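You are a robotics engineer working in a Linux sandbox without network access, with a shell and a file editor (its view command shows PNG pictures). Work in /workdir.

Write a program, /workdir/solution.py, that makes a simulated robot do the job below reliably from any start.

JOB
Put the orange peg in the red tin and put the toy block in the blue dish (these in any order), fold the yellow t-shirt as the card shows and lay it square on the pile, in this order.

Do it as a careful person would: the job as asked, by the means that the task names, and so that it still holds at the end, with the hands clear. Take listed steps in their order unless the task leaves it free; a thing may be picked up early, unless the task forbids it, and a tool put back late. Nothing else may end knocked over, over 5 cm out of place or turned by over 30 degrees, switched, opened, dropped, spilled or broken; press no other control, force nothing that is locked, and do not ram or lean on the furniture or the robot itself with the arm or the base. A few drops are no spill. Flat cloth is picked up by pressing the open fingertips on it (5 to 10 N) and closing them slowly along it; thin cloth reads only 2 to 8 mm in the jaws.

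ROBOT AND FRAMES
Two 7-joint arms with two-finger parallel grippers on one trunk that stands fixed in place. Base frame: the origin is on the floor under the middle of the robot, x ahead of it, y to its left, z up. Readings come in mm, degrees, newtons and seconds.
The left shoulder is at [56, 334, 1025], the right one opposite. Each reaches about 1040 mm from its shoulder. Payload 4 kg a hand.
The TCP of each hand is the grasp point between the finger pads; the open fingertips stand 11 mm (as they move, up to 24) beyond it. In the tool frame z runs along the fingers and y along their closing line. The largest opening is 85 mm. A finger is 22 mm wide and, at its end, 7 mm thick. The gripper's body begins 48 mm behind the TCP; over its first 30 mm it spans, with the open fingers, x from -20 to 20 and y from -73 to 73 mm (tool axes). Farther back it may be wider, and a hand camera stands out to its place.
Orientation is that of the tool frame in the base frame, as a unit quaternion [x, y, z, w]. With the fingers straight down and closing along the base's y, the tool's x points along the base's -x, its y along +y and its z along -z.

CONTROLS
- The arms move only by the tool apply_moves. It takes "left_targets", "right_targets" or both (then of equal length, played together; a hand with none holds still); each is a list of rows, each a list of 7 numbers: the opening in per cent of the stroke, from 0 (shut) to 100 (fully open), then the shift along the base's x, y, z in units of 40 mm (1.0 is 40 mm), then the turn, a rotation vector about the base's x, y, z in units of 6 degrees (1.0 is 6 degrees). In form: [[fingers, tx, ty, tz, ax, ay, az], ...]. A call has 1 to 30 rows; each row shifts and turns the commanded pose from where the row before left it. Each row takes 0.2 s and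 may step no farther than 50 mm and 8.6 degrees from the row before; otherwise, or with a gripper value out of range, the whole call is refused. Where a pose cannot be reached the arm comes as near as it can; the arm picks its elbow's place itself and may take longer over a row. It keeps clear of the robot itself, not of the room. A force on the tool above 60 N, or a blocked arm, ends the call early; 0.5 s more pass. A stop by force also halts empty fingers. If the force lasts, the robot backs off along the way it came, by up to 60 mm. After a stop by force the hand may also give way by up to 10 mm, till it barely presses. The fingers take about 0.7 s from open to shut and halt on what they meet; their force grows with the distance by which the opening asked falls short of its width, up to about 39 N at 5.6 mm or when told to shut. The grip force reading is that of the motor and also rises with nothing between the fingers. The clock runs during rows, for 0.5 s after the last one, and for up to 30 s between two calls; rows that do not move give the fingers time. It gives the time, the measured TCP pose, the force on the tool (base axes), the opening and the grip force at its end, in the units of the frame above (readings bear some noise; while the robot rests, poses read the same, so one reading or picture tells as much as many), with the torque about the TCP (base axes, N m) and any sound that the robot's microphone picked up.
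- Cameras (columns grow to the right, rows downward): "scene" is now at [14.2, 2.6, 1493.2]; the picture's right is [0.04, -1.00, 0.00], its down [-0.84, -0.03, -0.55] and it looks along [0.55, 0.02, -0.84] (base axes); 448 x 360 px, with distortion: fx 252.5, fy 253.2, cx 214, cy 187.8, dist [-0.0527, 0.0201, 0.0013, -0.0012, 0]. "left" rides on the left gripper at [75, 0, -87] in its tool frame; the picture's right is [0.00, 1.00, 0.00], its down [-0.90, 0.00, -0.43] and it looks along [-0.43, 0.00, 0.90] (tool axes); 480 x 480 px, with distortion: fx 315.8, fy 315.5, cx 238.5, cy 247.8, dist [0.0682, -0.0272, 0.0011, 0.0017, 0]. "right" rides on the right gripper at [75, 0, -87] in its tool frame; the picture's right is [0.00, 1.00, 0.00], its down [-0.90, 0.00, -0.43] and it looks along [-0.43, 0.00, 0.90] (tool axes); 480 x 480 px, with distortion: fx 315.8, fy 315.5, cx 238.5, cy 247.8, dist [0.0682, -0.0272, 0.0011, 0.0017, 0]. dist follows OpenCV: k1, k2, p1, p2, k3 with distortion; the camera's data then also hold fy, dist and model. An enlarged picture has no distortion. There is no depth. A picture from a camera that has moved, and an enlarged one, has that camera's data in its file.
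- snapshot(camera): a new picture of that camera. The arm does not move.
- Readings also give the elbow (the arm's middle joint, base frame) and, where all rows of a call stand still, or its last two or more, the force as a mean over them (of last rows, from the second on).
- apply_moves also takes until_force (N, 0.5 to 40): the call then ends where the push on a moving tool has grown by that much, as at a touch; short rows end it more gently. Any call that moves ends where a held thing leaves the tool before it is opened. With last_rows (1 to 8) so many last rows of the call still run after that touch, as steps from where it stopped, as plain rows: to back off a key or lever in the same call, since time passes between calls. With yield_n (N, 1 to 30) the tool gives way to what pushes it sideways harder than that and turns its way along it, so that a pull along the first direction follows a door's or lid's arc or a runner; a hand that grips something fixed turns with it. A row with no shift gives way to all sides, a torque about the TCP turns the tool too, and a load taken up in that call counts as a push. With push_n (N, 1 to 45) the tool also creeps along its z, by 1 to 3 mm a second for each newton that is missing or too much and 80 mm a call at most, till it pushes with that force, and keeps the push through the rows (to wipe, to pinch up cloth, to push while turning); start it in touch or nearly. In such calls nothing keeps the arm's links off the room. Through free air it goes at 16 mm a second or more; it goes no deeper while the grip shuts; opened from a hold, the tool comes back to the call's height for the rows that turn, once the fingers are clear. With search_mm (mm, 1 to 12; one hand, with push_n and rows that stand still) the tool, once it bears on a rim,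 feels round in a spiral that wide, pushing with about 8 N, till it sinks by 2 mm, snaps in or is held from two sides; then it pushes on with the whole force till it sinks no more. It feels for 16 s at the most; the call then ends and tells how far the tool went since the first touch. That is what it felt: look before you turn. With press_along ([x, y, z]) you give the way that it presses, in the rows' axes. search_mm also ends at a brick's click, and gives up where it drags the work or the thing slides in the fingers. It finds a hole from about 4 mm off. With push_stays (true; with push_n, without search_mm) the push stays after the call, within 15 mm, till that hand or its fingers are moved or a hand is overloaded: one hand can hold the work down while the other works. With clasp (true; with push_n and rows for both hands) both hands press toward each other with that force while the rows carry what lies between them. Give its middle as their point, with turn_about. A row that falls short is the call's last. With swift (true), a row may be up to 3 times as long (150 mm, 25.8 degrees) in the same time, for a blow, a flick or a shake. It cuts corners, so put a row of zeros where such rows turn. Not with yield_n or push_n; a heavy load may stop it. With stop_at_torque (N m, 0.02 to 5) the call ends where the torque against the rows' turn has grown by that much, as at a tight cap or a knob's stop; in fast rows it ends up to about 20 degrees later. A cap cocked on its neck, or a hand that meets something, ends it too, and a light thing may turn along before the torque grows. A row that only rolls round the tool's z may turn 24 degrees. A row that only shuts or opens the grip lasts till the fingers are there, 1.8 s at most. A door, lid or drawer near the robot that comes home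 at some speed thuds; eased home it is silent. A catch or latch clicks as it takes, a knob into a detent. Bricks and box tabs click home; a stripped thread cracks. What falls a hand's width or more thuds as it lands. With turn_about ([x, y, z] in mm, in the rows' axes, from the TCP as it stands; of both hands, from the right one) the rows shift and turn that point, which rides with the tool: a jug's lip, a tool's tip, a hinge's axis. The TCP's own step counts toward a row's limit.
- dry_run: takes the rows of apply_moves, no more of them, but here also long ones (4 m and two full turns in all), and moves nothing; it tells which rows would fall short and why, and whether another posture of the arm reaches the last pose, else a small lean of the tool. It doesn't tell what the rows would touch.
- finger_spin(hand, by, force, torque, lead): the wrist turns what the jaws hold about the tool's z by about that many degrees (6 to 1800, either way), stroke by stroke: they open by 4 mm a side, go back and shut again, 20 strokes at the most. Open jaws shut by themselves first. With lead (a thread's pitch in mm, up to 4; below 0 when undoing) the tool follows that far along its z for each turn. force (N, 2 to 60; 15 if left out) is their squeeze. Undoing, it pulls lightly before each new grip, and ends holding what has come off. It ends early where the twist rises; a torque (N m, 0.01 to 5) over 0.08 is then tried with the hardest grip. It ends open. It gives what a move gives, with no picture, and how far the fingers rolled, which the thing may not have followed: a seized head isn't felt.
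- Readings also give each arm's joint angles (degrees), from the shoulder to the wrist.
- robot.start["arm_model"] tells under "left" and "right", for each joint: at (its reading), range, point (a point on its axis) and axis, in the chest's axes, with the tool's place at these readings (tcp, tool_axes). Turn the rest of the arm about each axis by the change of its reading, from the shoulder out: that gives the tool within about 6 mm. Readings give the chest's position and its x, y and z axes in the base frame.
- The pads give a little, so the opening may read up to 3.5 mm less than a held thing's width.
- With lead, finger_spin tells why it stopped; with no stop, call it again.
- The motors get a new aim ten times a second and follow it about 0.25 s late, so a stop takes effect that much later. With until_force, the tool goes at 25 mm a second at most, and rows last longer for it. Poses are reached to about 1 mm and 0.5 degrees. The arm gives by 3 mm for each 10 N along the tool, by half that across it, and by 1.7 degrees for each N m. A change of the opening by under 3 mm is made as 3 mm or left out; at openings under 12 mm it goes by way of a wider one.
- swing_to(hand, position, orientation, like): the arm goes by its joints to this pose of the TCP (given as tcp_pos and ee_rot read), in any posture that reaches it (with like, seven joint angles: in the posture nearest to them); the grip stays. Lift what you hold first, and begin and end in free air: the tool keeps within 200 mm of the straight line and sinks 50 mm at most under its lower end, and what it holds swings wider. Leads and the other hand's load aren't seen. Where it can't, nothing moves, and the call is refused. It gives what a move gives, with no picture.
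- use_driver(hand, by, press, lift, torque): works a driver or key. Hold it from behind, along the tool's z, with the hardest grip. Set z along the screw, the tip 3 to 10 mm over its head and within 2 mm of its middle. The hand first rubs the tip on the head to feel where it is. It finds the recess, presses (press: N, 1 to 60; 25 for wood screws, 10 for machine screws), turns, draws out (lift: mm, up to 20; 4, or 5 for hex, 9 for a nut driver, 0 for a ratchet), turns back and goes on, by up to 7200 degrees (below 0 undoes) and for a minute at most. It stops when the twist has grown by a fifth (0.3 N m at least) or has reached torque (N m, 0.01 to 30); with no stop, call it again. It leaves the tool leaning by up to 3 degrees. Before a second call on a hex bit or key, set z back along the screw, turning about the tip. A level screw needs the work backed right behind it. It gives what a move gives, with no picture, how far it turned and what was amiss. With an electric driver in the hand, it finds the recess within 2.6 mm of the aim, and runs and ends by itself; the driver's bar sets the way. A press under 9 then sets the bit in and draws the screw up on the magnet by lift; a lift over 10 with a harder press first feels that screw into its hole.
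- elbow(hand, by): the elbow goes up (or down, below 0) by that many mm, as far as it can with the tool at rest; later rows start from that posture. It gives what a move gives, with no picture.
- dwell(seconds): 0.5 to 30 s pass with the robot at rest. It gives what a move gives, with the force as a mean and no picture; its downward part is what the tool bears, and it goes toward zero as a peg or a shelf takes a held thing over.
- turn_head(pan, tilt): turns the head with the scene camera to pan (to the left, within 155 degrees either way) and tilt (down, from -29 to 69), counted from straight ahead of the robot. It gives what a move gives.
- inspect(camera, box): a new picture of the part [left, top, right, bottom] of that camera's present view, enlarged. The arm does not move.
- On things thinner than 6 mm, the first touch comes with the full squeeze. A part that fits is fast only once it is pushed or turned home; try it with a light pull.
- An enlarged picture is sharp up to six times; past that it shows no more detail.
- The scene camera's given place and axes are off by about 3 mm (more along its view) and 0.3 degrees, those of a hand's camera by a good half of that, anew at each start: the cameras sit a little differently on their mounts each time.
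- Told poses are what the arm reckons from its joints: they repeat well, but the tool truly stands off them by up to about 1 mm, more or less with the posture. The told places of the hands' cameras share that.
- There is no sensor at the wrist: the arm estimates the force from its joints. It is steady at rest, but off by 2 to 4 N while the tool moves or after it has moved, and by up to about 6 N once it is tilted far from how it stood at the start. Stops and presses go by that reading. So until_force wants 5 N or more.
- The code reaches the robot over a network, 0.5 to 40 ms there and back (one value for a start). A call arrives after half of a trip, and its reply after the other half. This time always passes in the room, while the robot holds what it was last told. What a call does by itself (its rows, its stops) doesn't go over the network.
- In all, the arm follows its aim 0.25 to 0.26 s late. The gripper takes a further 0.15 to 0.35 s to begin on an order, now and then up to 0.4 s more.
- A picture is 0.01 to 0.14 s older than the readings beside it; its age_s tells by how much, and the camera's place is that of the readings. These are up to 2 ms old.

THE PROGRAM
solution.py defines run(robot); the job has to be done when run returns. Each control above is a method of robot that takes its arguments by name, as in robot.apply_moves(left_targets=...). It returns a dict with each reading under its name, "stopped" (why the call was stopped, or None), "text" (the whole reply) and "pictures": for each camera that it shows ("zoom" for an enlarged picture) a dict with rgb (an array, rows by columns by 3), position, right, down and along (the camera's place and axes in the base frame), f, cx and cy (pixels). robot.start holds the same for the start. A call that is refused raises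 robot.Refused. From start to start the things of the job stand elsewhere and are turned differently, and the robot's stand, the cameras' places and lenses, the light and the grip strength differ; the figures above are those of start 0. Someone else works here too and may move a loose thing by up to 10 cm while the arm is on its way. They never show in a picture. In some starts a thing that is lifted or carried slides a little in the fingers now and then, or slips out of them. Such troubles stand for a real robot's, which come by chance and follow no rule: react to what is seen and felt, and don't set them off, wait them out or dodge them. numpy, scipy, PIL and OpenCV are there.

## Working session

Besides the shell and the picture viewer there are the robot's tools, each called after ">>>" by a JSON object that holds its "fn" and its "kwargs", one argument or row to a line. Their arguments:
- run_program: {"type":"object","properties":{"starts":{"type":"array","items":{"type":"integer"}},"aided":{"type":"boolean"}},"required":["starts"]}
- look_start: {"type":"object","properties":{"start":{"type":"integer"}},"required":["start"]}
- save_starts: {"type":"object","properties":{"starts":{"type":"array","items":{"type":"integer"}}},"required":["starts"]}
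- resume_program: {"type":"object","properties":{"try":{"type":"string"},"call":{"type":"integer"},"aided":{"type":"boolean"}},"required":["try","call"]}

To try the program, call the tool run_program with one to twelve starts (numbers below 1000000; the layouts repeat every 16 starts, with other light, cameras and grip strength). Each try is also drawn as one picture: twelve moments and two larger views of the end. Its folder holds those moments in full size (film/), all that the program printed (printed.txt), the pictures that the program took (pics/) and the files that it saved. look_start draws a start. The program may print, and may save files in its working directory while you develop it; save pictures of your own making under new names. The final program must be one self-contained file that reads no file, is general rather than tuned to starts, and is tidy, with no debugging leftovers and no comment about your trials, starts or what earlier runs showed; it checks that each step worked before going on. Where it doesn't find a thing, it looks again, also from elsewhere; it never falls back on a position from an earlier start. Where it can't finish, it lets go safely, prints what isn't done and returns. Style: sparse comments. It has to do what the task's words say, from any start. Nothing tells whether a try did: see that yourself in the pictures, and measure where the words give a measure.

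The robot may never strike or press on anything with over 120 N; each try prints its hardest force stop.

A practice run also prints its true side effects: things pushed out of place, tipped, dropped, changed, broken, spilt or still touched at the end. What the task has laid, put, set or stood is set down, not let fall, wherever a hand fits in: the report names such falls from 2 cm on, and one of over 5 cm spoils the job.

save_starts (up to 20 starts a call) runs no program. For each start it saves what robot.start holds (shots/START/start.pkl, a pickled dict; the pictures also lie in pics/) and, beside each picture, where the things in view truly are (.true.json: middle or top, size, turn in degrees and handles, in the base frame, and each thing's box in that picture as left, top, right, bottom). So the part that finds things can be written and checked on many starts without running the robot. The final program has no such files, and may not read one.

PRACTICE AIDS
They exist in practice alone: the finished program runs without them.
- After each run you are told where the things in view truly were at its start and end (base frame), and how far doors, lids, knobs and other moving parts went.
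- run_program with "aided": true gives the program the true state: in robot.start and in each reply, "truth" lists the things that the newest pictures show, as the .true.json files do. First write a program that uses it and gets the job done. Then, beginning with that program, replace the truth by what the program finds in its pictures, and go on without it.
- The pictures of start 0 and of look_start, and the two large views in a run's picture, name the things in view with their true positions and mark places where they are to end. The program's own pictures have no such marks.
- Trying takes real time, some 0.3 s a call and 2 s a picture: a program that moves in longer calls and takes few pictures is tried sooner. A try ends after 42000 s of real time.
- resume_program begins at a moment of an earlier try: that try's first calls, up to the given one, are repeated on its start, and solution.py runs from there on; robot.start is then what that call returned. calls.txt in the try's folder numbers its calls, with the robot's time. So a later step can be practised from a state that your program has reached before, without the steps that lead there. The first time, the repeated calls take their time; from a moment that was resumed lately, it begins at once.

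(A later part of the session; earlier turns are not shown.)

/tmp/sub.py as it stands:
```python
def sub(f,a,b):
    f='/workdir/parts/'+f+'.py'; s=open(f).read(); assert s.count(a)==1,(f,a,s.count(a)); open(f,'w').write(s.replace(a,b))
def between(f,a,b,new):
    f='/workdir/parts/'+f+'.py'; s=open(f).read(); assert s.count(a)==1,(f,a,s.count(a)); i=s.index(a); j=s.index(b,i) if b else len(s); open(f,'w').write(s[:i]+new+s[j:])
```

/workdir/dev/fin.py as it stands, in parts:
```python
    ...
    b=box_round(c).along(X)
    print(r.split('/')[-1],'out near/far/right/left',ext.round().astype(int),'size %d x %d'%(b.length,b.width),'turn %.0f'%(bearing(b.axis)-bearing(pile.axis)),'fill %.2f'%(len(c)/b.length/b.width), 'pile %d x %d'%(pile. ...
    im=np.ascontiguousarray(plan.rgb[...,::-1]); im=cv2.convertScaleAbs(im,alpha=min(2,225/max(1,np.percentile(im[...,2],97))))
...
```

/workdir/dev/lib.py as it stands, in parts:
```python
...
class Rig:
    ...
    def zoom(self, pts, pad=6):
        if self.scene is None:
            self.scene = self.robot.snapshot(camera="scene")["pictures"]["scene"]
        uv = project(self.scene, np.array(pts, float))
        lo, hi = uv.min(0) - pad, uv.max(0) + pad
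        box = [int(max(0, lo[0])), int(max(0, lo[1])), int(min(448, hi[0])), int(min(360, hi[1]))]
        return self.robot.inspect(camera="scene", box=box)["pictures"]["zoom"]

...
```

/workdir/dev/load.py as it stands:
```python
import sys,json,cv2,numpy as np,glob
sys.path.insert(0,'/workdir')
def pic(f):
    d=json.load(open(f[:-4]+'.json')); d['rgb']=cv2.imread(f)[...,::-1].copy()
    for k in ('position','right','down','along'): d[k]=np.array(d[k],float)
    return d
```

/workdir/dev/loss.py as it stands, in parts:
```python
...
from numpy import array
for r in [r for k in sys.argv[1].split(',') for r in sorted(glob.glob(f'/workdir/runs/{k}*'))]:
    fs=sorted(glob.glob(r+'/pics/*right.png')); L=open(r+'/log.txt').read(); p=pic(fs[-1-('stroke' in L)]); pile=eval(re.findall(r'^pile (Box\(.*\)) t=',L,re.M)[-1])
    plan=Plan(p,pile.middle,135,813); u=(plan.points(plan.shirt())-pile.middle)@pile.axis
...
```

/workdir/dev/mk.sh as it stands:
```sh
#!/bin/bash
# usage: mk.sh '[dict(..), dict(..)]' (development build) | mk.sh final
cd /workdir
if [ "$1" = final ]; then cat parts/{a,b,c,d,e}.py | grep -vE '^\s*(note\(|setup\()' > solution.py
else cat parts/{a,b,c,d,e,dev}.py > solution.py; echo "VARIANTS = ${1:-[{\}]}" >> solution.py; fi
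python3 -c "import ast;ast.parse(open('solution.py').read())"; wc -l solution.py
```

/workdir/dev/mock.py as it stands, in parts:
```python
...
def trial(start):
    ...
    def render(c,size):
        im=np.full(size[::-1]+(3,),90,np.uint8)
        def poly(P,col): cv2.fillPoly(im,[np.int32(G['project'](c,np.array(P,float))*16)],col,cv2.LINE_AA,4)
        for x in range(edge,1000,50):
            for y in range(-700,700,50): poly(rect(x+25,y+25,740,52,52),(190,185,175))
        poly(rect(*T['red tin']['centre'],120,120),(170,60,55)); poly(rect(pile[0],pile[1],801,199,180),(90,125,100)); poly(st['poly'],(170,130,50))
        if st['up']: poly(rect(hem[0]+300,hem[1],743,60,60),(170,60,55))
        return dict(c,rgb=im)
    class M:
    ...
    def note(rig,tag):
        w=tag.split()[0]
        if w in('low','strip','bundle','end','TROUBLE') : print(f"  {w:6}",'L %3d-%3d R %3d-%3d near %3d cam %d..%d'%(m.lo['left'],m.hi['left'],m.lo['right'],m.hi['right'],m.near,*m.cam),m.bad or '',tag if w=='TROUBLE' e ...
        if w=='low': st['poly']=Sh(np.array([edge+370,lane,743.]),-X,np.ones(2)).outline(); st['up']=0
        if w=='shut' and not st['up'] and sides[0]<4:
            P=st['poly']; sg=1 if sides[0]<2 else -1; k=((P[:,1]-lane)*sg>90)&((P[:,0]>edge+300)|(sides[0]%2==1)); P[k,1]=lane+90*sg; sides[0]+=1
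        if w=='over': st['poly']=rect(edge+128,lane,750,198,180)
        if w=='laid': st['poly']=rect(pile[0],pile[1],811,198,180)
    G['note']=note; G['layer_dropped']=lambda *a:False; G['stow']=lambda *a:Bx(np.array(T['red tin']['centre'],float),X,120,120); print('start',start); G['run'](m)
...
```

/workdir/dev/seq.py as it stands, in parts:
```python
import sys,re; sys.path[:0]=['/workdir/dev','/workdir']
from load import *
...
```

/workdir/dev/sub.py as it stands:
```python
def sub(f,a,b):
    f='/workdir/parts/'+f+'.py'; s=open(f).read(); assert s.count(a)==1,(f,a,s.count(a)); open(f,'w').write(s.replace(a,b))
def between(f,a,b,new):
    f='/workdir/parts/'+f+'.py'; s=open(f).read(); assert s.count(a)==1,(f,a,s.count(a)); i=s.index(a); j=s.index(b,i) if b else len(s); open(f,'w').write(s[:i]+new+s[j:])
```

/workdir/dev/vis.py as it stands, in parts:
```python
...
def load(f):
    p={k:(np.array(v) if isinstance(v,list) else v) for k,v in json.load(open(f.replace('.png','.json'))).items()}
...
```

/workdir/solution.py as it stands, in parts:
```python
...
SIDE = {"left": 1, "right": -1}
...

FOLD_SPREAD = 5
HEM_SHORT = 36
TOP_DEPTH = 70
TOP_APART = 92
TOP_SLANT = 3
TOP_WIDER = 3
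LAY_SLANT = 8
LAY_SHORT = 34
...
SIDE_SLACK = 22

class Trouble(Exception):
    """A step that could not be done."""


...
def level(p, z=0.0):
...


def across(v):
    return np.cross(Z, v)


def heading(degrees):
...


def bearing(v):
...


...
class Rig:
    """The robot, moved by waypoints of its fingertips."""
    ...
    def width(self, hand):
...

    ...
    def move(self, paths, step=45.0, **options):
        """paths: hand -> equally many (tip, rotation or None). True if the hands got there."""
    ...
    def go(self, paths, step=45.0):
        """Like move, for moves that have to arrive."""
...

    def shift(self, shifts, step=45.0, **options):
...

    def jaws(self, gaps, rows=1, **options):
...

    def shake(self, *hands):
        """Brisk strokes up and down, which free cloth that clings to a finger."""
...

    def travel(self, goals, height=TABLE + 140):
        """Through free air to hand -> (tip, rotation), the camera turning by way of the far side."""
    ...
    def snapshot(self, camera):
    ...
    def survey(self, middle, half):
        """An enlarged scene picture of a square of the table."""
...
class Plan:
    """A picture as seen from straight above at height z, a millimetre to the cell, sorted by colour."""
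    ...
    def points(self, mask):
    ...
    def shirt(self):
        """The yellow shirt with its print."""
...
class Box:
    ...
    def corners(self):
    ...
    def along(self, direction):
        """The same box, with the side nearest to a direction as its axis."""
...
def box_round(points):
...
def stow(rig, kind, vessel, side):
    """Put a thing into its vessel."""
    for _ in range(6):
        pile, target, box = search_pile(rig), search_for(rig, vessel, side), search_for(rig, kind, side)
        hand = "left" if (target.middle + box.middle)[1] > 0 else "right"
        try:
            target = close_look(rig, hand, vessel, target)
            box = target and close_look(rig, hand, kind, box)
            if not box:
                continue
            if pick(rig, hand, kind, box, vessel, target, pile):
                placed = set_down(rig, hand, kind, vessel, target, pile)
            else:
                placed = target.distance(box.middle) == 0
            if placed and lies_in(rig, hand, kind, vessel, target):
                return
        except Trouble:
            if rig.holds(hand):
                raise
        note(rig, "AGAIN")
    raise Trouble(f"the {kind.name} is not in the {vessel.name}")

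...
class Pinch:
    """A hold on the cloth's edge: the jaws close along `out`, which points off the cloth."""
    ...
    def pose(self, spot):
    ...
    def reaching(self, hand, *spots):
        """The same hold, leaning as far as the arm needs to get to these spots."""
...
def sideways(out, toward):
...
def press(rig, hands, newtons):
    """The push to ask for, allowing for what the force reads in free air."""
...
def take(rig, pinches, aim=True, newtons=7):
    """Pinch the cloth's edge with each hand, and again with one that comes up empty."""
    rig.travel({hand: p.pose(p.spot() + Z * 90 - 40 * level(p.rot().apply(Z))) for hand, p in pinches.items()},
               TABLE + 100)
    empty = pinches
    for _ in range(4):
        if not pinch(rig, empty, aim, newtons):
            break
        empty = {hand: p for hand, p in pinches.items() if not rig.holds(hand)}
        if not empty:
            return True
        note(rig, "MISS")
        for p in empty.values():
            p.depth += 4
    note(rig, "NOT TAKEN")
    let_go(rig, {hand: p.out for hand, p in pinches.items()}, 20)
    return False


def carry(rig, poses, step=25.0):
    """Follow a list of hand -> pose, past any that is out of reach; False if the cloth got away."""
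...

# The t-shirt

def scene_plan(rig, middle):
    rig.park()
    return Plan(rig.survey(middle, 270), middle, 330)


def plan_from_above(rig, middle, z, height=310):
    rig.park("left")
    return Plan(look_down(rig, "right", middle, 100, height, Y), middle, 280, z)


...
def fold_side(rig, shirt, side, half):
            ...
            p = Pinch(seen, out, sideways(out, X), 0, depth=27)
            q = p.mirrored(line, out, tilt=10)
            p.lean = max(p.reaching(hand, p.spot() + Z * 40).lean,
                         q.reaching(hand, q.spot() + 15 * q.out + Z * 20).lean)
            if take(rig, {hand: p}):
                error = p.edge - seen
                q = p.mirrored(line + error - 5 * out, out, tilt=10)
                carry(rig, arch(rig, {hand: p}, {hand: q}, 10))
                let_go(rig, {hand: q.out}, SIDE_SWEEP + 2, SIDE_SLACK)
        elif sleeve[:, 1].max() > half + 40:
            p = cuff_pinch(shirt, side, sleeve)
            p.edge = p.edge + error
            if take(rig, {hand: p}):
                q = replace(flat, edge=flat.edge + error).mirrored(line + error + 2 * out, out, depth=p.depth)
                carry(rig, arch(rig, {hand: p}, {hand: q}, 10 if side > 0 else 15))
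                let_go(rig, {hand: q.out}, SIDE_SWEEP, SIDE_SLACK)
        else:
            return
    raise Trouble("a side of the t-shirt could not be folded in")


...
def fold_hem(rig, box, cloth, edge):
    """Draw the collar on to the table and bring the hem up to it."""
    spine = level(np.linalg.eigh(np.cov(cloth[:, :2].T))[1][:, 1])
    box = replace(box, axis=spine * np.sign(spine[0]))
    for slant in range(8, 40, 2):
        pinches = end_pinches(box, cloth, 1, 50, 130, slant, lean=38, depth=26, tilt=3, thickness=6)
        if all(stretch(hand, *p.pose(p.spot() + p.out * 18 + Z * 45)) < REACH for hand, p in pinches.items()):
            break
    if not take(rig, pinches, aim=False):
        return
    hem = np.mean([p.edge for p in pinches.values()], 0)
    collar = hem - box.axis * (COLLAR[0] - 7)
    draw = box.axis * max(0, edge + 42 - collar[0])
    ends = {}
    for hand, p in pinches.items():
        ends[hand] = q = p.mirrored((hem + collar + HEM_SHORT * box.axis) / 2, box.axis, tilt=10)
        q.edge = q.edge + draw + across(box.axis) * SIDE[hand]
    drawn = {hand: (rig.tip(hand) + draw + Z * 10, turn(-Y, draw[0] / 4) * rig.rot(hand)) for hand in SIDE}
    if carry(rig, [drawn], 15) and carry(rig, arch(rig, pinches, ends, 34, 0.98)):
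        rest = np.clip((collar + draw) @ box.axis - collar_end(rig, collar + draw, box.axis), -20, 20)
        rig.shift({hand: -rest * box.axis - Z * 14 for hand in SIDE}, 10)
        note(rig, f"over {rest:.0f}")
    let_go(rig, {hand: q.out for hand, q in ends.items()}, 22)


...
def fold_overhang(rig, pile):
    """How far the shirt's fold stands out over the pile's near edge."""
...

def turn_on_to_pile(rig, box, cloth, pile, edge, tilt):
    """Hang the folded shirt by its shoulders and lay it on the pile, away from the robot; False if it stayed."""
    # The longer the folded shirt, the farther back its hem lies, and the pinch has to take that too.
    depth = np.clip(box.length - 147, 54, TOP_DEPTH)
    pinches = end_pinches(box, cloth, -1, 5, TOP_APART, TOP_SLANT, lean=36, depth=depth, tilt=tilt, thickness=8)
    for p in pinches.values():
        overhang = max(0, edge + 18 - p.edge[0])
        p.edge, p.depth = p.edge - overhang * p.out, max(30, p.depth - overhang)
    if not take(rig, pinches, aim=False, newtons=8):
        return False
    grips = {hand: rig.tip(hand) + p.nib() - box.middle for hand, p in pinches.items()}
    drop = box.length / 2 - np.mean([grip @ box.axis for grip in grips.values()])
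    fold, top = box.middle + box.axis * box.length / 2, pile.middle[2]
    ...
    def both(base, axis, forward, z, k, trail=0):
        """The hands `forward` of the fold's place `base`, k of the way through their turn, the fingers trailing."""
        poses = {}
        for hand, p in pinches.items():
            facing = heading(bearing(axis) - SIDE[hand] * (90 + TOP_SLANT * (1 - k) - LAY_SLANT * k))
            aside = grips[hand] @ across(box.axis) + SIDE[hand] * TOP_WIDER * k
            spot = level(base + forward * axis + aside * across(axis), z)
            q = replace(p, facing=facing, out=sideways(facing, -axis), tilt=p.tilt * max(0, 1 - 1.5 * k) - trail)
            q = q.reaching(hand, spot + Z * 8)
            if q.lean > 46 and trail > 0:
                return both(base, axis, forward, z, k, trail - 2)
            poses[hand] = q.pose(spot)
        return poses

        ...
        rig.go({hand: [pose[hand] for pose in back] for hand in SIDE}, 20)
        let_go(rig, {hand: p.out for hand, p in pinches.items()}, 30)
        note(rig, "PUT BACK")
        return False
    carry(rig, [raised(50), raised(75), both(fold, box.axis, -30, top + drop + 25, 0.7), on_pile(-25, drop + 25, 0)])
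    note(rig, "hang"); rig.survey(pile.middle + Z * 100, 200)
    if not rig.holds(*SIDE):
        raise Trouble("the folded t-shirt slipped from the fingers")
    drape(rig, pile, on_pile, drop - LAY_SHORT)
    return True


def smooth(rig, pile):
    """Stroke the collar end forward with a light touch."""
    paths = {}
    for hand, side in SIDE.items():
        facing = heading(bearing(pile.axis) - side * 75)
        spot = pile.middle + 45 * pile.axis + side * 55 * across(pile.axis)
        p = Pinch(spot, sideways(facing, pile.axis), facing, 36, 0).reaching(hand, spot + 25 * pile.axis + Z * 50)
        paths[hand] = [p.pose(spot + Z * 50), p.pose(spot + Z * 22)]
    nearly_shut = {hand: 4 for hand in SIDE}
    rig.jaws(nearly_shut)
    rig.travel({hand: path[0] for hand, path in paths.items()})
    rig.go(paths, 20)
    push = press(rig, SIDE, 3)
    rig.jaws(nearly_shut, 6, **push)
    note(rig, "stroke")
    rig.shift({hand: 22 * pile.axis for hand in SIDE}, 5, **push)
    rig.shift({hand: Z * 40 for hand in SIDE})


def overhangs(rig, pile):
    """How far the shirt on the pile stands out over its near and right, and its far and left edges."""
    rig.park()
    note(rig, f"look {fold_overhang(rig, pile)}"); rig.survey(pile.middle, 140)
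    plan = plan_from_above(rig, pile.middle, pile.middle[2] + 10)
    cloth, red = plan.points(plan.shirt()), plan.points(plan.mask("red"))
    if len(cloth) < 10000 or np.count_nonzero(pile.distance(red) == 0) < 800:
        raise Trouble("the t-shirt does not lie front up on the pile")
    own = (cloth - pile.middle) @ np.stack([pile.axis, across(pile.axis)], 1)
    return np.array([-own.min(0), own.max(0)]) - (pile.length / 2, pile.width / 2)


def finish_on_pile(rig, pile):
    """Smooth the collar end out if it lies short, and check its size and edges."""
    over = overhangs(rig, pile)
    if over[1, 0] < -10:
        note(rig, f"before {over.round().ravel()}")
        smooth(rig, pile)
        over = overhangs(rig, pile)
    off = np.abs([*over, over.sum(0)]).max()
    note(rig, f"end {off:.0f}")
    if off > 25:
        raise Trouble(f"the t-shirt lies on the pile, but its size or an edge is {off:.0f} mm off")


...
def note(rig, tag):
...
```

View /tmp/a.png

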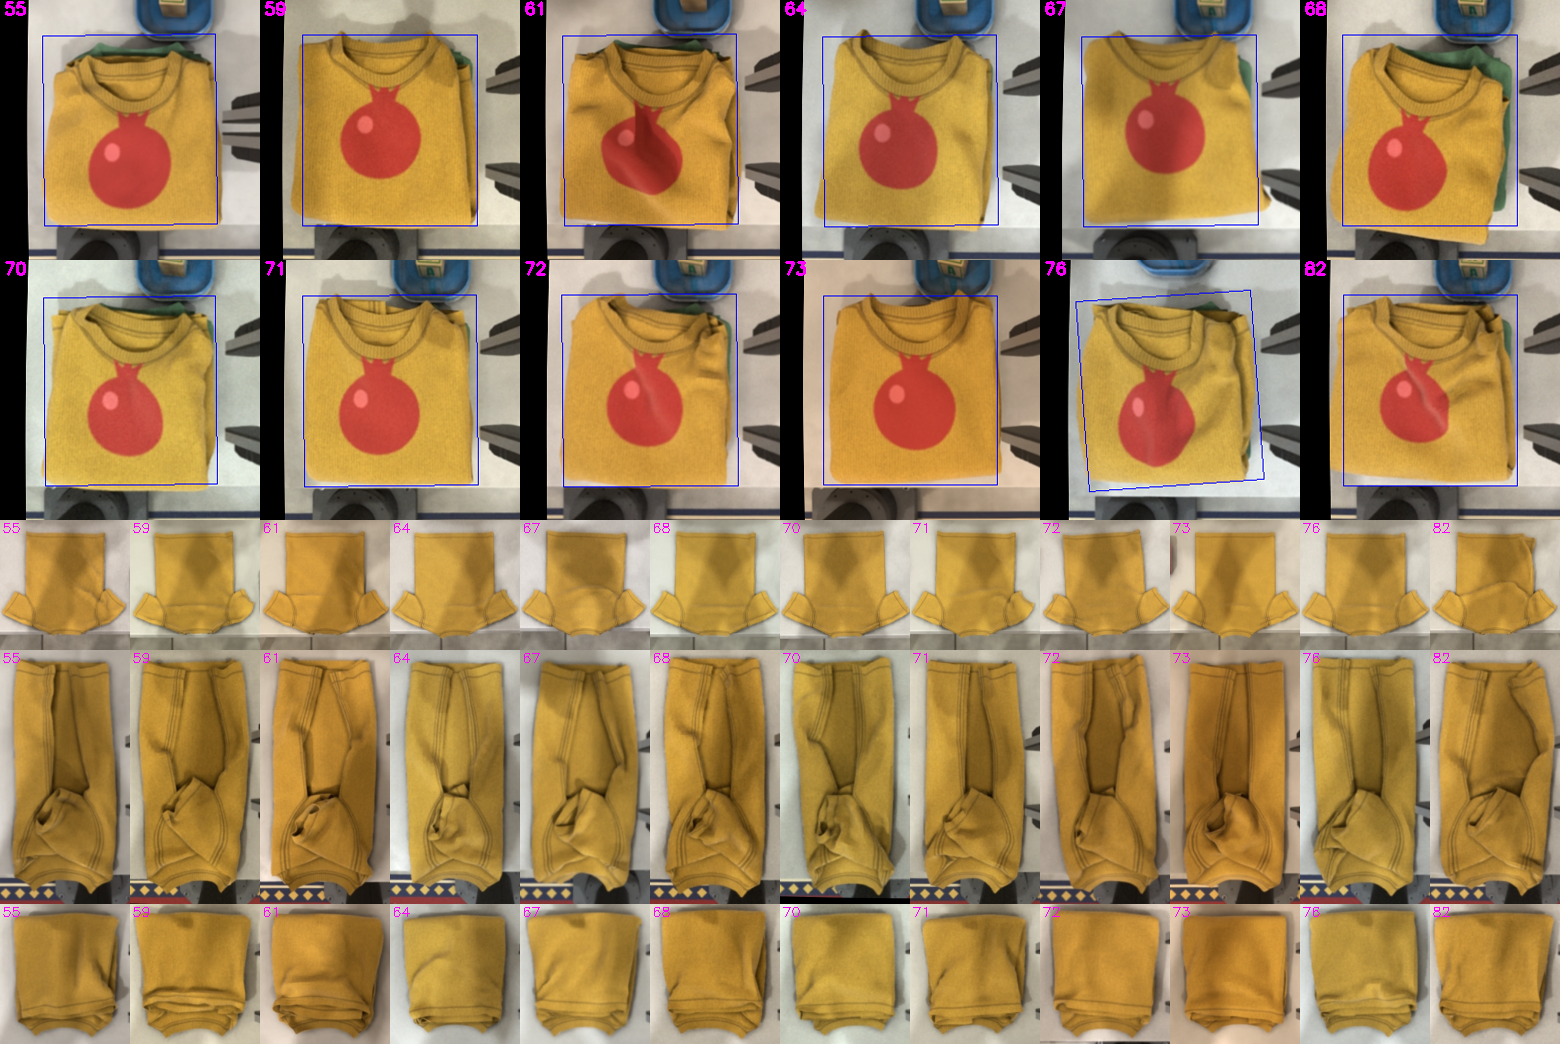

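```bash
cd /workdir && python3 dev/grid.py 060_start61,060_start82,060_start76,060_start68,060_start55,060_start73,060_start72,060_start67 zoom -1 4 390 0.1,0.1,0.9,0.9; tail -24 runs/060_start61/calls.txt | tr '\n' ';'; grep -E '^(hang|laid|brush)' runs/060_start61/log.txt | cut -c1-130
```

```text
188 284.3 s inspect;189 284.3 s inspect;190 285.1 s apply_moves;191 285.1 s inspect;192 285.2 s inspect;193 285.9 s apply_moves;194 285.9 s inspect;195 286.0 s inspect;196 286.9 s apply_moves;197 286.9 s inspect;198 286.9 s inspect;199 287.8 s apply_moves;200 287.8 s inspect;201 287.8 s inspect;202 289.0 s apply_moves;203 291.6 s apply_moves;204 297.3 s apply_moves;205 298.0 s apply_moves;206 302.2 s swing_to;207 302.2 s inspect;208 302.2 s inspect;209 305.5 s apply_moves;210 305.5 s snapshot;211 309.0 s apply_moves;hang t=274.5 rt=1302  | l [406, -254, 981] F[2, -2, 1] w8.1 | r [404, -332, 981] F[3, -1, 1] w6.0
laid 18.5 t=278.3 rt=1404  | l [544, -252, 822] F[2, -2, 2] w7.5 | r [545, -334, 821] F[0, 2, 0] w4.7
laid 4.5 t=279.4 rt=1436  | l [565, -253, 820] F[-2, -1, 2] w7.5 | r [565, -333, 820] F[0, 0, 0] w5.2
laid -2.5 t=280.2 rt=1461  | l [572, -252, 822] F[1, -3, 2] w7.5 | r [573, -333, 821] F[0, 2, -1] w5.2
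brush -2.5 t=284.3 rt=1557  | l [580, -253, 822] F[1, -1, 0] w32.5 | r [580, -333, 821] F[-1, 0, -2] w23.9
brush -1.5 t=285.1 rt=1574  | l [592, -253, 822] F[1, 0, 0] w32.5 | r [592, -332, 822] F[0, 0, -2] w23.9
brush -1.5 t=285.9 rt=1589  | l [602, -253, 821] F[0, -1, 0] w32.5 | r [602, -333, 821] F[0, -1, 0] w23.9
brush -1.5 t=286.9 rt=1604  | l [614, -254, 821] F[2, 0, 0] w32.5 | r [615, -333, 822] F[1, -1, 0] w23.9
brush -1.5 t=287.8 rt=1623  | l [624, -252, 822] F[2, 0, 1] w32.5 | r [625, -332, 821] F[1, -1, 1] w23.9
```

View /tmp/a.png

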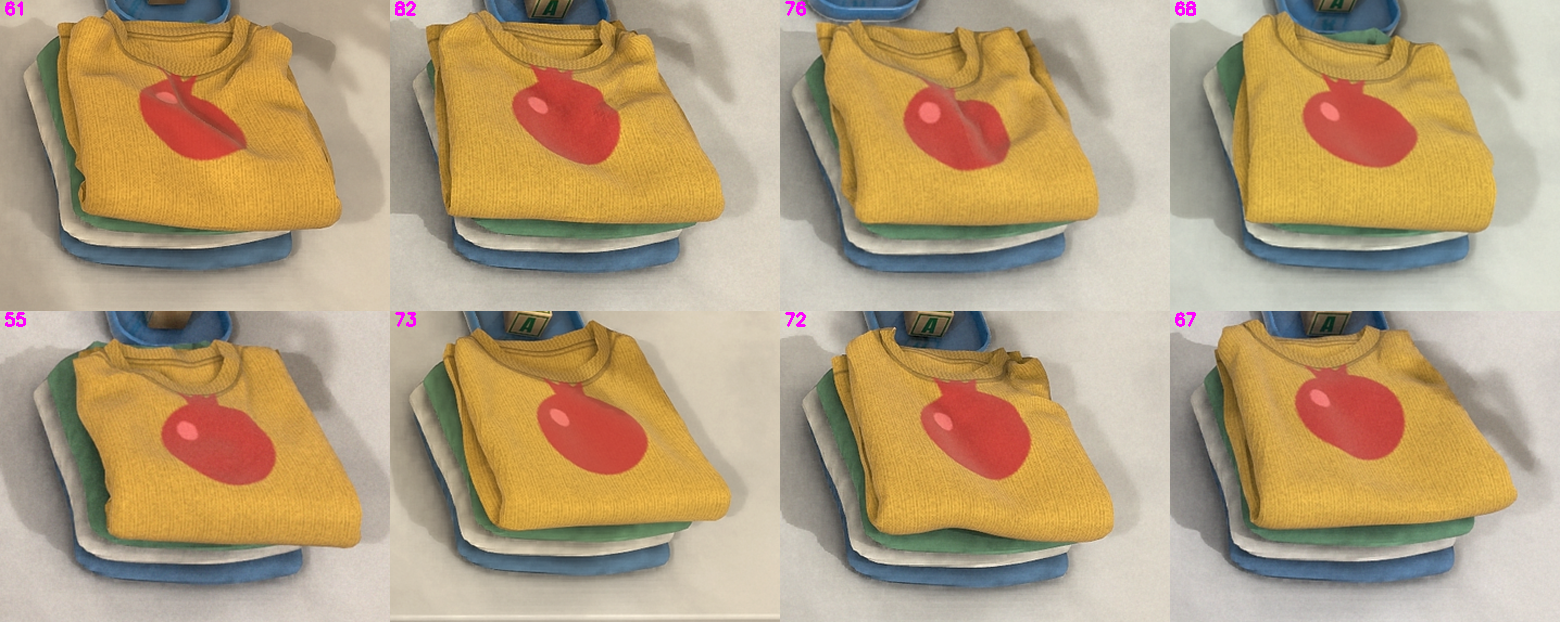

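```bash
cd /workdir && cat > dev/end.sh <<'E'
#!/bin/bash
# usage: end.sh < def finish(rig, pile); resumes with the shirt on the pile
cd /workdir; cat parts/{a,b,c,d,e,dev}.py > solution.py
python3 - >> solution.py <<'P'
import glob,re
print("from numpy import array\nPILES = [")
for s in (61,82,76):
    L=open(f'/workdir/runs/060_start{s}/log.txt').read(); print(re.findall(r'^pile (Box\(.*\)) t=',L,re.M)[-1],',')
print("]")
P
cat >> solution.py
cat >> solution.py <<'P'

def run(robot):
    rig = Rig(robot)
    rig.scene = rig.snapshot("scene")
    plan = Plan(rig.scene, np.array([530, -330, 0.]), 200, 815); m = plan.points(plan.shirt()).mean(0)
    pile = min(PILES, key=lambda p: np.linalg.norm(p.middle - 8 * X - m))
    note(rig, f"pile {pile}")
    note(rig, f"before {overhangs(rig, pile).round().ravel()}")
    finish(rig, pile)
    note(rig, f"end {overhangs(rig, pile).round().ravel()}")
P
E
chmod +x dev/end.sh; dev/end.sh <<'P'
def finish(rig, pile):
    paths = {}
    for hand, side in SIDE.items():
        facing = heading(bearing(pile.axis) - side * 85)
        spot = pile.middle + 15 * pile.axis + side * 52 * across(pile.axis)
        p = Pinch(spot, sideways(facing, pile.axis), facing, 36, 0).reaching(hand, spot + 25 * pile.axis + Z * 50)
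        paths[hand] = [p.pose(spot + Z * 50), p.pose(spot + Z * 22)]
    gaps = {hand: 30 for hand in SIDE}
    rig.jaws(gaps)
    rig.travel({hand: path[0] for hand, path in paths.items()})
    rig.go(paths, 20)
    push = press(rig, SIDE, 3)
    rig.jaws(gaps, 6, **push)
    note(rig, "stroke"); rig.survey(pile.middle, 140)
    rig.shift({hand: 12 * pile.axis + 16 * side * across(pile.axis) for hand, side in SIDE.items()}, 5, **push)
    note(rig, "stroked"); rig.survey(pile.middle, 140)
    rig.shift({hand: Z * 40 for hand in SIDE})
P
```

```text
(no output)
```

>>> {"fn": "resume_program", "kwargs": {
  "try": "060_start61",
  "call": 211
}}

```text
start 61: the program ran to its end; ended at 333 s after 18 calls; force stops 0; side effects: none; picture: runs/061_start61/film.png
truly, at the start (base frame, mm): orange peg middle [599.0, 328.0, 748.0], turned 24.0 degrees; red tin top [568.0, 482.0, 744.0], turned -106.0 degrees; toy block middle [725.0, -205.0, 756.0], turned 108.0 degrees; blue dish top [695.0, -320.0, 744.0], turned -90.0 degrees; yellow t-shirt middle [625.0, 90.0, 742.0], its own corners (two of the hem, then the upper outer ends) [[420.0, 241.0, 742.0], [420.0, -61.0, 743.0], [726.0, -140.0, 743.0], [726.0, 320.0, 743.0]], the middle of its top edge [805.0, 90.0, 742.0], 100% lying open; red tin middle [568.0, 482.0, 760.0], turned -106.0 degrees; folded green t-shirt middle [531.0, -280.0, 791.0], turned -90.0 degrees; folded cream t-shirt middle [532.0, -275.0, 770.0], turned -89.0 degrees; folded blue t-shirt middle [527.0, -281.0, 750.0], turned -91.0 degrees
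truly, at the end (base frame, mm): orange peg middle [571.0, 481.0, 752.0], turned 14.0 degrees; red tin top [568.0, 482.0, 744.0], turned -106.0 degrees; toy block middle [696.0, -322.0, 760.0], turned -179.0 degrees; blue dish top [695.0, -320.0, 744.0], turned -90.0 degrees; yellow t-shirt middle [514.0, -283.0, 814.0], its own corners (two of the hem, then the upper outer ends) [[600.0, -253.0, 811.0], [583.0, -320.0, 817.0], [540.0, -243.0, 810.0], [539.0, -325.0, 816.0]], the middle of its top edge [605.0, -285.0, 808.0], 27% lying open; folded green t-shirt middle [531.0, -280.0, 791.0], turned -90.0 degrees; folded cream t-shirt middle [532.0, -275.0, 770.0], turned -89.0 degrees; folded blue t-shirt middle [527.0, -281.0, 750.0], turned -91.0 degrees; blue dish middle [695.0, -320.0, 750.0], turned -90.0 degrees; red tin middle [568.0, 482.0, 760.0], turned -106.0 degrees
```

>>> {"fn": "resume_program", "kwargs": {
  "try": "060_start82",
  "call": 207
}}

```text
start 82: the program ran to its end; ended at 338 s after 18 calls; force stops 0; side effects: none; picture: runs/062_start82/film.png
truly, at the start (base frame, mm): orange peg middle [471.0, 388.0, 748.0], turned 29.0 degrees; red tin top [655.0, 385.0, 744.0], turned -90.0 degrees; toy block middle [770.0, -219.0, 756.0], turned -109.0 degrees; blue dish top [695.0, -370.0, 744.0], turned -90.0 degrees; yellow t-shirt middle [641.0, 57.0, 742.0], its own corners (two of the hem, then the upper outer ends) [[442.0, 215.0, 742.0], [430.0, -85.0, 742.0], [732.0, -177.0, 743.0], [751.0, 283.0, 743.0]], the middle of its top edge [821.0, 49.0, 742.0], 100% lying open; folded green t-shirt middle [530.0, -330.0, 791.0], turned -90.0 degrees; red tin middle [655.0, 385.0, 760.0], turned -90.0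 degrees; folded cream t-shirt middle [532.0, -325.0, 770.0], turned -89.0 degrees; folded blue t-shirt middle [527.0, -331.0, 750.0], turned -91.0 degrees; blue dish middle [695.0, -370.0, 750.0], turned -90.0 degrees
truly, at the end (base frame, mm): orange peg middle [654.0, 386.0, 752.0], turned 8.0 degrees; red tin top [655.0, 385.0, 744.0], turned -90.0 degrees; toy block middle [692.0, -371.0, 760.0], turned -93.0 degrees; blue dish top [695.0, -370.0, 744.0], turned -90.0 degrees; yellow t-shirt middle [520.0, -325.0, 813.0], its own corners (two of the hem, then the upper outer ends) [[604.0, -296.0, 810.0], [590.0, -373.0, 815.0], [521.0, -287.0, 809.0], [536.0, -360.0, 816.0]], the middle of its top edge [610.0, -332.0, 808.0], 28% lying open; folded green t-shirt middle [531.0, -330.0, 791.0], turned -90.0 degrees; folded cream t-shirt middle [532.0, -325.0, 770.0], turned -89.0 degrees; folded blue t-shirt middle [527.0, -331.0, 750.0], turned -91.0 degrees; blue dish middle [695.0, -370.0, 750.0], turned -90.0 degrees; red tin middle [655.0, 385.0, 760.0], turned -90.0 degrees
```

```bash
cd /workdir && cat > dev/ba.py <<'P'
import sys,re; sys.path[:0]=['/workdir/dev','/workdir']
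from load import *
from solution import *
from numpy import array
rows=[]
for r in [r for k in sys.argv[1].split(',') for r in sorted(glob.glob(f'/workdir/runs/{k}*'))]:
    L=open(r+'/log.txt').read(); pile=eval(re.findall(r'^pile (Box\(.*\)) t=',L,re.M)[-1])
    print(r[-11:],*[re.sub(r' t=[^|]*','',l) for l in L.splitlines() if re.match('before|end|stroke',l)],sep='\n  ')
    R=sorted(glob.glob(r+'/pics/*right.png'))[-2:]; Zs=sorted(glob.glob(r+'/pics/*zoom.png'))
    row=[]
    for f in (R[0],R[1],Zs[1],Zs[-3],Zs[-1]):
        im=Plan(pic(f),pile.middle,135,pile.middle[2]+10).rgb[::-1,::-1,::-1].copy()
        row.append(cv2.convertScaleAbs(im,alpha=min(2,225/max(1,np.percentile(im[...,2],97)))))
    rows.append(np.hstack(row))
cv2.imwrite('/tmp/a.png',np.vstack(rows))
P
python3 dev/ba.py 061,062
```

```text
061_start61
  before [ 6.  4. -8.  4.]| r [527, -374, 918] F[0, 0, 0] w40.0
  stroke| l [542, -240, 818] F[1, 0, 2] w30.4 | r [543, -326, 828] F[0, -1, 2] w29.9
  stroked| l [554, -224, 815] F[1, -1, 2] w30.4 | r [555, -343, 824] F[1, -1, 2] w29.9
  end [ 1.  4. -5.  7.]| r [526, -373, 918] F[2, -1, 1] w29.9
062_start82
  before [-5. -1. -2. 14.]| r [527, -422, 919] F[1, -1, -2] w39.6
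  stroke| l [542, -290, 826] F[1, 0, 0] w30.4 | r [544, -376, 827] F[1, 0, 0] w29.7
  stroked| l [555, -275, 819] F[-1, -1, -2] w30.4 | r [555, -391, 821] F[0, 0, -1] w29.7
  end [-7. -1. -2. 16.]| r [527, -422, 918] F[3, 0, -2] w29.7
```

View /tmp/a.png

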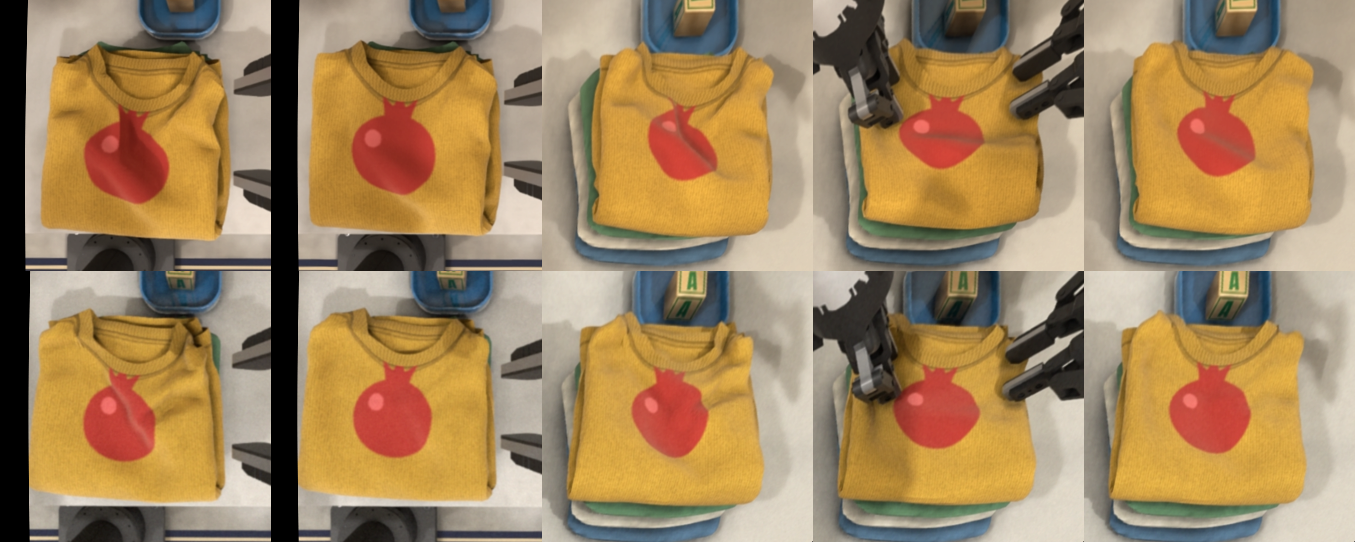

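```bash
cd /workdir/dev && python3 - <<'P'
from sub import *
between('a','\nFOLD_SPREAD = 5','\n\nclass Trouble','')
sub('d','''# The t-shirt

def scene_plan''','''# The t-shirt

FOLD_BULGE = 5
HEM_TO_COLLAR_TIPS = 36


def scene_plan''')
sub('e','FOLD_SPREAD','FOLD_BULGE')
sub('d','HEM_SHORT','HEM_TO_COLLAR_TIPS')
sub('d','54, TOP_DEPTH)','54, 70)')
sub('d','-1, 5, TOP_APART, TOP_SLANT, lean=36','-1, band=5, apart=92, slant=3, lean=36')
sub('d','1, 50, 130, slant, lean=38','1, band=50, apart=130, slant=slant, lean=38')
sub('d','(90 + TOP_SLANT * (1 - k) - LAY_SLANT * k)','(93 - 11 * k)')
sub('d','SIDE[hand] * TOP_WIDER * k','SIDE[hand] * 3 * k')
sub('d','drop - LAY_SHORT','drop - 34')
between('d','''    for _ in range(4):
        over = fold_overhang''','def turn_on_to_pile','''    for _ in range(6):
        over = fold_overhang(rig, pile)
        note(rig, f"laid {over}")
        if over <= 0:
            break
        forward = min(forward + max(over + 2, 6), radius + 55)
        carry(rig, [poses(forward, 12, 30)], 8)
    carry(rig, [poses(forward, 12, 10)])
    rig.jaws({hand: 3 * rig.width(hand) + 10 for hand in SIDE})
    for _ in range(5):
        forward += 11
        rig.move({hand: [pose] for hand, pose in poses(forward, 12, 10).items()})
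        if fold_overhang(rig, pile) < -10:
            break
    rig.move({hand: [pose] for hand, pose in poses(forward + 10, 62, 0).items()}, 18)
    rig.shake(*SIDE)


''')
between('d','def smooth(rig, pile):','def overhangs(','''def smooth(rig, pile, forward):
    """Stroke the top layer outward and forward with a light touch."""
    paths = {}
    for hand, side in SIDE.items():
        facing = heading(bearing(pile.axis) - side * 85)
        spot = pile.middle + 15 * pile.axis + side * 52 * across(pile.axis)
        p = Pinch(spot, sideways(facing, pile.axis), facing, 36, 0).reaching(hand, spot + 25 * pile.axis + Z * 50)
        paths[hand] = [p.pose(spot + Z * 50), p.pose(spot + Z * 19)]
    gaps = {hand: 30 for hand in SIDE}
    rig.jaws(gaps)
    rig.travel({hand: path[0] for hand, path in paths.items()})
    rig.go(paths, 20)
    push = press(rig, SIDE, 3)
    rig.jaws(gaps, 6, **push)
    note(rig, "stroke")
    rig.shift({hand: forward * pile.axis + side * 16 * across(pile.axis) for hand, side in SIDE.items()}, 5, **push)
    rig.shift({hand: Z * 40 for hand in SIDE})


''')
sub('d','plan_from_above(rig, pile.middle, pile.middle[2] + 10)','plan_from_above(rig, pile.middle, pile.middle[2] + 10, 380)')
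sub('d','def plan_from_above(rig, middle, z, height=310):','def plan_from_above(rig, middle, z, height):')
between('d','''    """Smooth the collar end out if''','    off = np.abs(','''    """Smooth the shirt, the more forward the farther back it lies, and check its size and edges."""
    near, far = overhangs(rig, pile)[:, 0]
    smooth(rig, pile, np.clip(8 + (near - far) / 2, 0, 22))
    over = overhangs(rig, pile)
''')
P
cd .. && dev/mk.sh '[dict()]' && sed -i "s/if w=='laid': st\['poly'\]=rect(pile\[0\],pile\[1\],811,198,180)/if w=='laid': st['poly']=rect(pile[0],pile[1],811,198,180); st['top']=1/; s/^        return dict(c,rgb=im)/        if st.get('top'): poly(rect(pile[0],pile[1],811,60,60),(170,60,55))\n        return dict(c,rgb=im)/" dev/mock.py && python3 dev/mock.py 3 10 0 | grep -E 'TROUBLE|end' | cut -c1-190; dev/mk.sh final; python3 - <<'P'
import ast,re,builtins
s=open('/workdir/solution.py').read(); t=ast.parse(s)
names=[n.name for n in ast.walk(t) if isinstance(n,(ast.FunctionDef,ast.ClassDef))]+[x.id for n in t.body if isinstance(n,ast.Assign) for g in n.targets for x in ast.walk(g) if isinstance(x,ast.Name)]
print('unused',[n for n in names if len(re.findall(r'\b'+n+r'\b',s))<2])
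for f in ast.walk(t):
    if isinstance(f,ast.FunctionDef):
        st={x.id for x in ast.walk(f) if isinstance(x,ast.Name) and isinstance(x.ctx,ast.Store)}|{a.arg for a in f.args.args}
        ld={x.id for x in ast.walk(f) if isinstance(x,ast.Name) and isinstance(x.ctx,ast.Load)}
        if st-ld-{'_','self'}: print(f.name,st-ld-{'_','self'})
allst={x.id for x in ast.walk(t) if isinstance(x,ast.Name) and isinstance(x.ctx,ast.Store)}|{a.arg for a in ast.walk(t) if isinstance(a,ast.arg)}|set(names)|set(dir(builtins))
print('undefined',{x.id for x in ast.walk(t) if isinstance(x,ast.Name)}-allst)
print([i+1 for i,l in enumerate(s.splitlines()) if len(l)>120]); print([l.strip() for l in s.splitlines() if '#' in l])
P
```

```text
1192 solution.py
1142 solution.py
unused ['run', 'HEM_CORNER', 'ARMPIT', 'NECK']
undefined {'trouble', 'cv2', 'dataclass', 'replace', 'SIDE_SWEEP', 'np', 'optimize', 'suppress', 'ndimage', 'Rotation', 'SIDE_SLACK'}
[]
['# Geometry', '# Motion', '# Seeing', '# Log ratios (red/green, green/blue) against the white of the table.', "# Half of a t-shirt's outline: from the hem along the shirt, and out from its middle.", '# Looking for things', "# The outline is that of the top shirt's rounded edge, half way up its thickness.", '# The peg and the block', '# Handling cloth', "# The inner finger stays where it is, so that the shirt isn't dragged.", '# The t-shirt', '# Dragging the hem spreads its corners; the last swing of the jaws tips the collar toward the robot.', '# It is laid short at first, because cloth can be drawn on but not pushed back.', '# The longer the folded shirt, the farther back its hem lies, and the pinch has to take that too.', '# The job']Traceback (most recent call last):
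  File "/workdir/dev/mock.py", line 61, in <module>
    for a in sys.argv[1:]: trial(int(a))
                           ~~~~~^^^^^^^^
  File "/workdir/dev/mock.py", line 60, in trial
    G['note']=note; G['layer_dropped']=lambda *a:False; G['stow']=lambda *a:Bx(np.array(T['red tin']['centre'],float),X,120,120); print('start',start); G['run'](m)
                                                                                                                                                        ~~~~~~~~^^^
  File "<string>", line 1168, in run
  File "<string>", line 1154, in attempt
  File "<string>", line 1109, in fold_shirt
  File "<string>", line 889, in fold_side
NameError: name 'SIDE_SWEEP' is not defined
```

```bash
cd /workdir/dev && python3 - <<'P'
from sub import *
sub('d','SIDE_SWEEP + 2, SIDE_SLACK','12, slack=22')
sub('d','SIDE_SWEEP, SIDE_SLACK','10, slack=22')
P
cd .. && dev/mk.sh '[dict()]' && python3 dev/mock.py 3 10 0 | grep -E 'TROUBLE|end' | cut -c1-190; dev/mk.sh final; grep -nE 'note|setup|SIDE_S' solution.py; cat > dev/fin2.py <<'P'
import sys,re; sys.path[:0]=['/workdir/dev','/workdir']
from load import *
from solution import *
# usage: fin2.py RUN: last hand picture against the true pile (199 x 180), and the last picture of tin and dish
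ims=[]
for r in [r for k in sys.argv[1].split(',') for r in sorted(glob.glob(f'/workdir/runs/{k}*'),key=lambda r:int(r.split('start')[-1]))]:
    n=int(r.split('start')[-1])
    T={t['name']:t for t in json.load(open(f'/workdir/shots/{n%16}/pics/000_scene.true.json'))['things'] if 'centre' in t}['folded green t-shirt']
    pile=Box(level(T['centre'],801),heading(T['yaw']+90),199,180); p=pic(sorted(glob.glob(r+'/pics/*right.png'))[-1])
    plan=Plan(p,pile.middle,135,812); c=plan.points(plan.shirt())
    if len(c)>1000:
        own=(c-pile.middle)@np.stack([pile.axis,across(pile.axis)],1)
        ext=np.r_[-own[:,0].min()-99.5,own[:,0].max()-99.5,-own[:,1].min()-90,own[:,1].max()-90]; b=box_round(c).along(X)
        print(n,'near/far/right/left',ext.round().astype(int),'%d x %d'%(b.length,b.width),'turn %.0f'%(bearing(b.axis)-bearing(pile.axis)),'fill %.2f'%(len(c)/b.length/b.width))
    im=np.ascontiguousarray(plan.rgb[...,::-1]); im=cv2.convertScaleAbs(im,alpha=min(2,225/max(1,np.percentile(im[...,2],97))))
    cv2.polylines(im,[np.int32((pile.corners()[:,:2]-plan.corner)[:,::-1])],True,(255,0,0),1)
    im=cv2.resize(im[::-1,::-1],(260,260),interpolation=cv2.INTER_CUBIC); cv2.putText(im,str(n),(4,14),0,0.55,(255,0,255),2); ims.append(im)
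while len(ims)%6: ims.append(ims[0]*0)
cv2.imwrite('/tmp/a.png',np.vstack([np.hstack(ims[i:i+6]) for i in range(0,len(ims),6)]))
P
python3 dev/fin2.py 060 | head -3; ls runs | sed 's/.*start//' | sort -nu | tr '\n' ' '
```

```text
1192 solution.py
  end    L 378-713 R 330-677 near  84 cam -103..0  
  end    L 336-710 R 294-651 near  84 cam -103..0  
  end    L 323-697 R 289-629 near  84 cam -103..0  
1142 solution.py
55 near/far/right/left [ 10 -20   6   2] 188 x 187 turn 0 fill 0.90
59 near/far/right/left [ 6 -2  6  7] 204 x 193 turn 0 fill 0.89
61 near/far/right/left [ 10 -12   9   0] 190 x 187 turn -5 fill 0.92
0 1 2 3 4 5 6 7 8 9 10 11 12 13 14 15 17 18 19 20 21 22 23 24 25 26 27 28 29 30 31 32 33 34 35 36 37 38 39 40 41 42 43 44 45 46 47 48 49 50 51 52 53 54 55 56 57 58 59 60 61 62 63 64 65 66 67 68 69 70 71 72 73 74 76 81 82 97 113 129 145 161 177 
```

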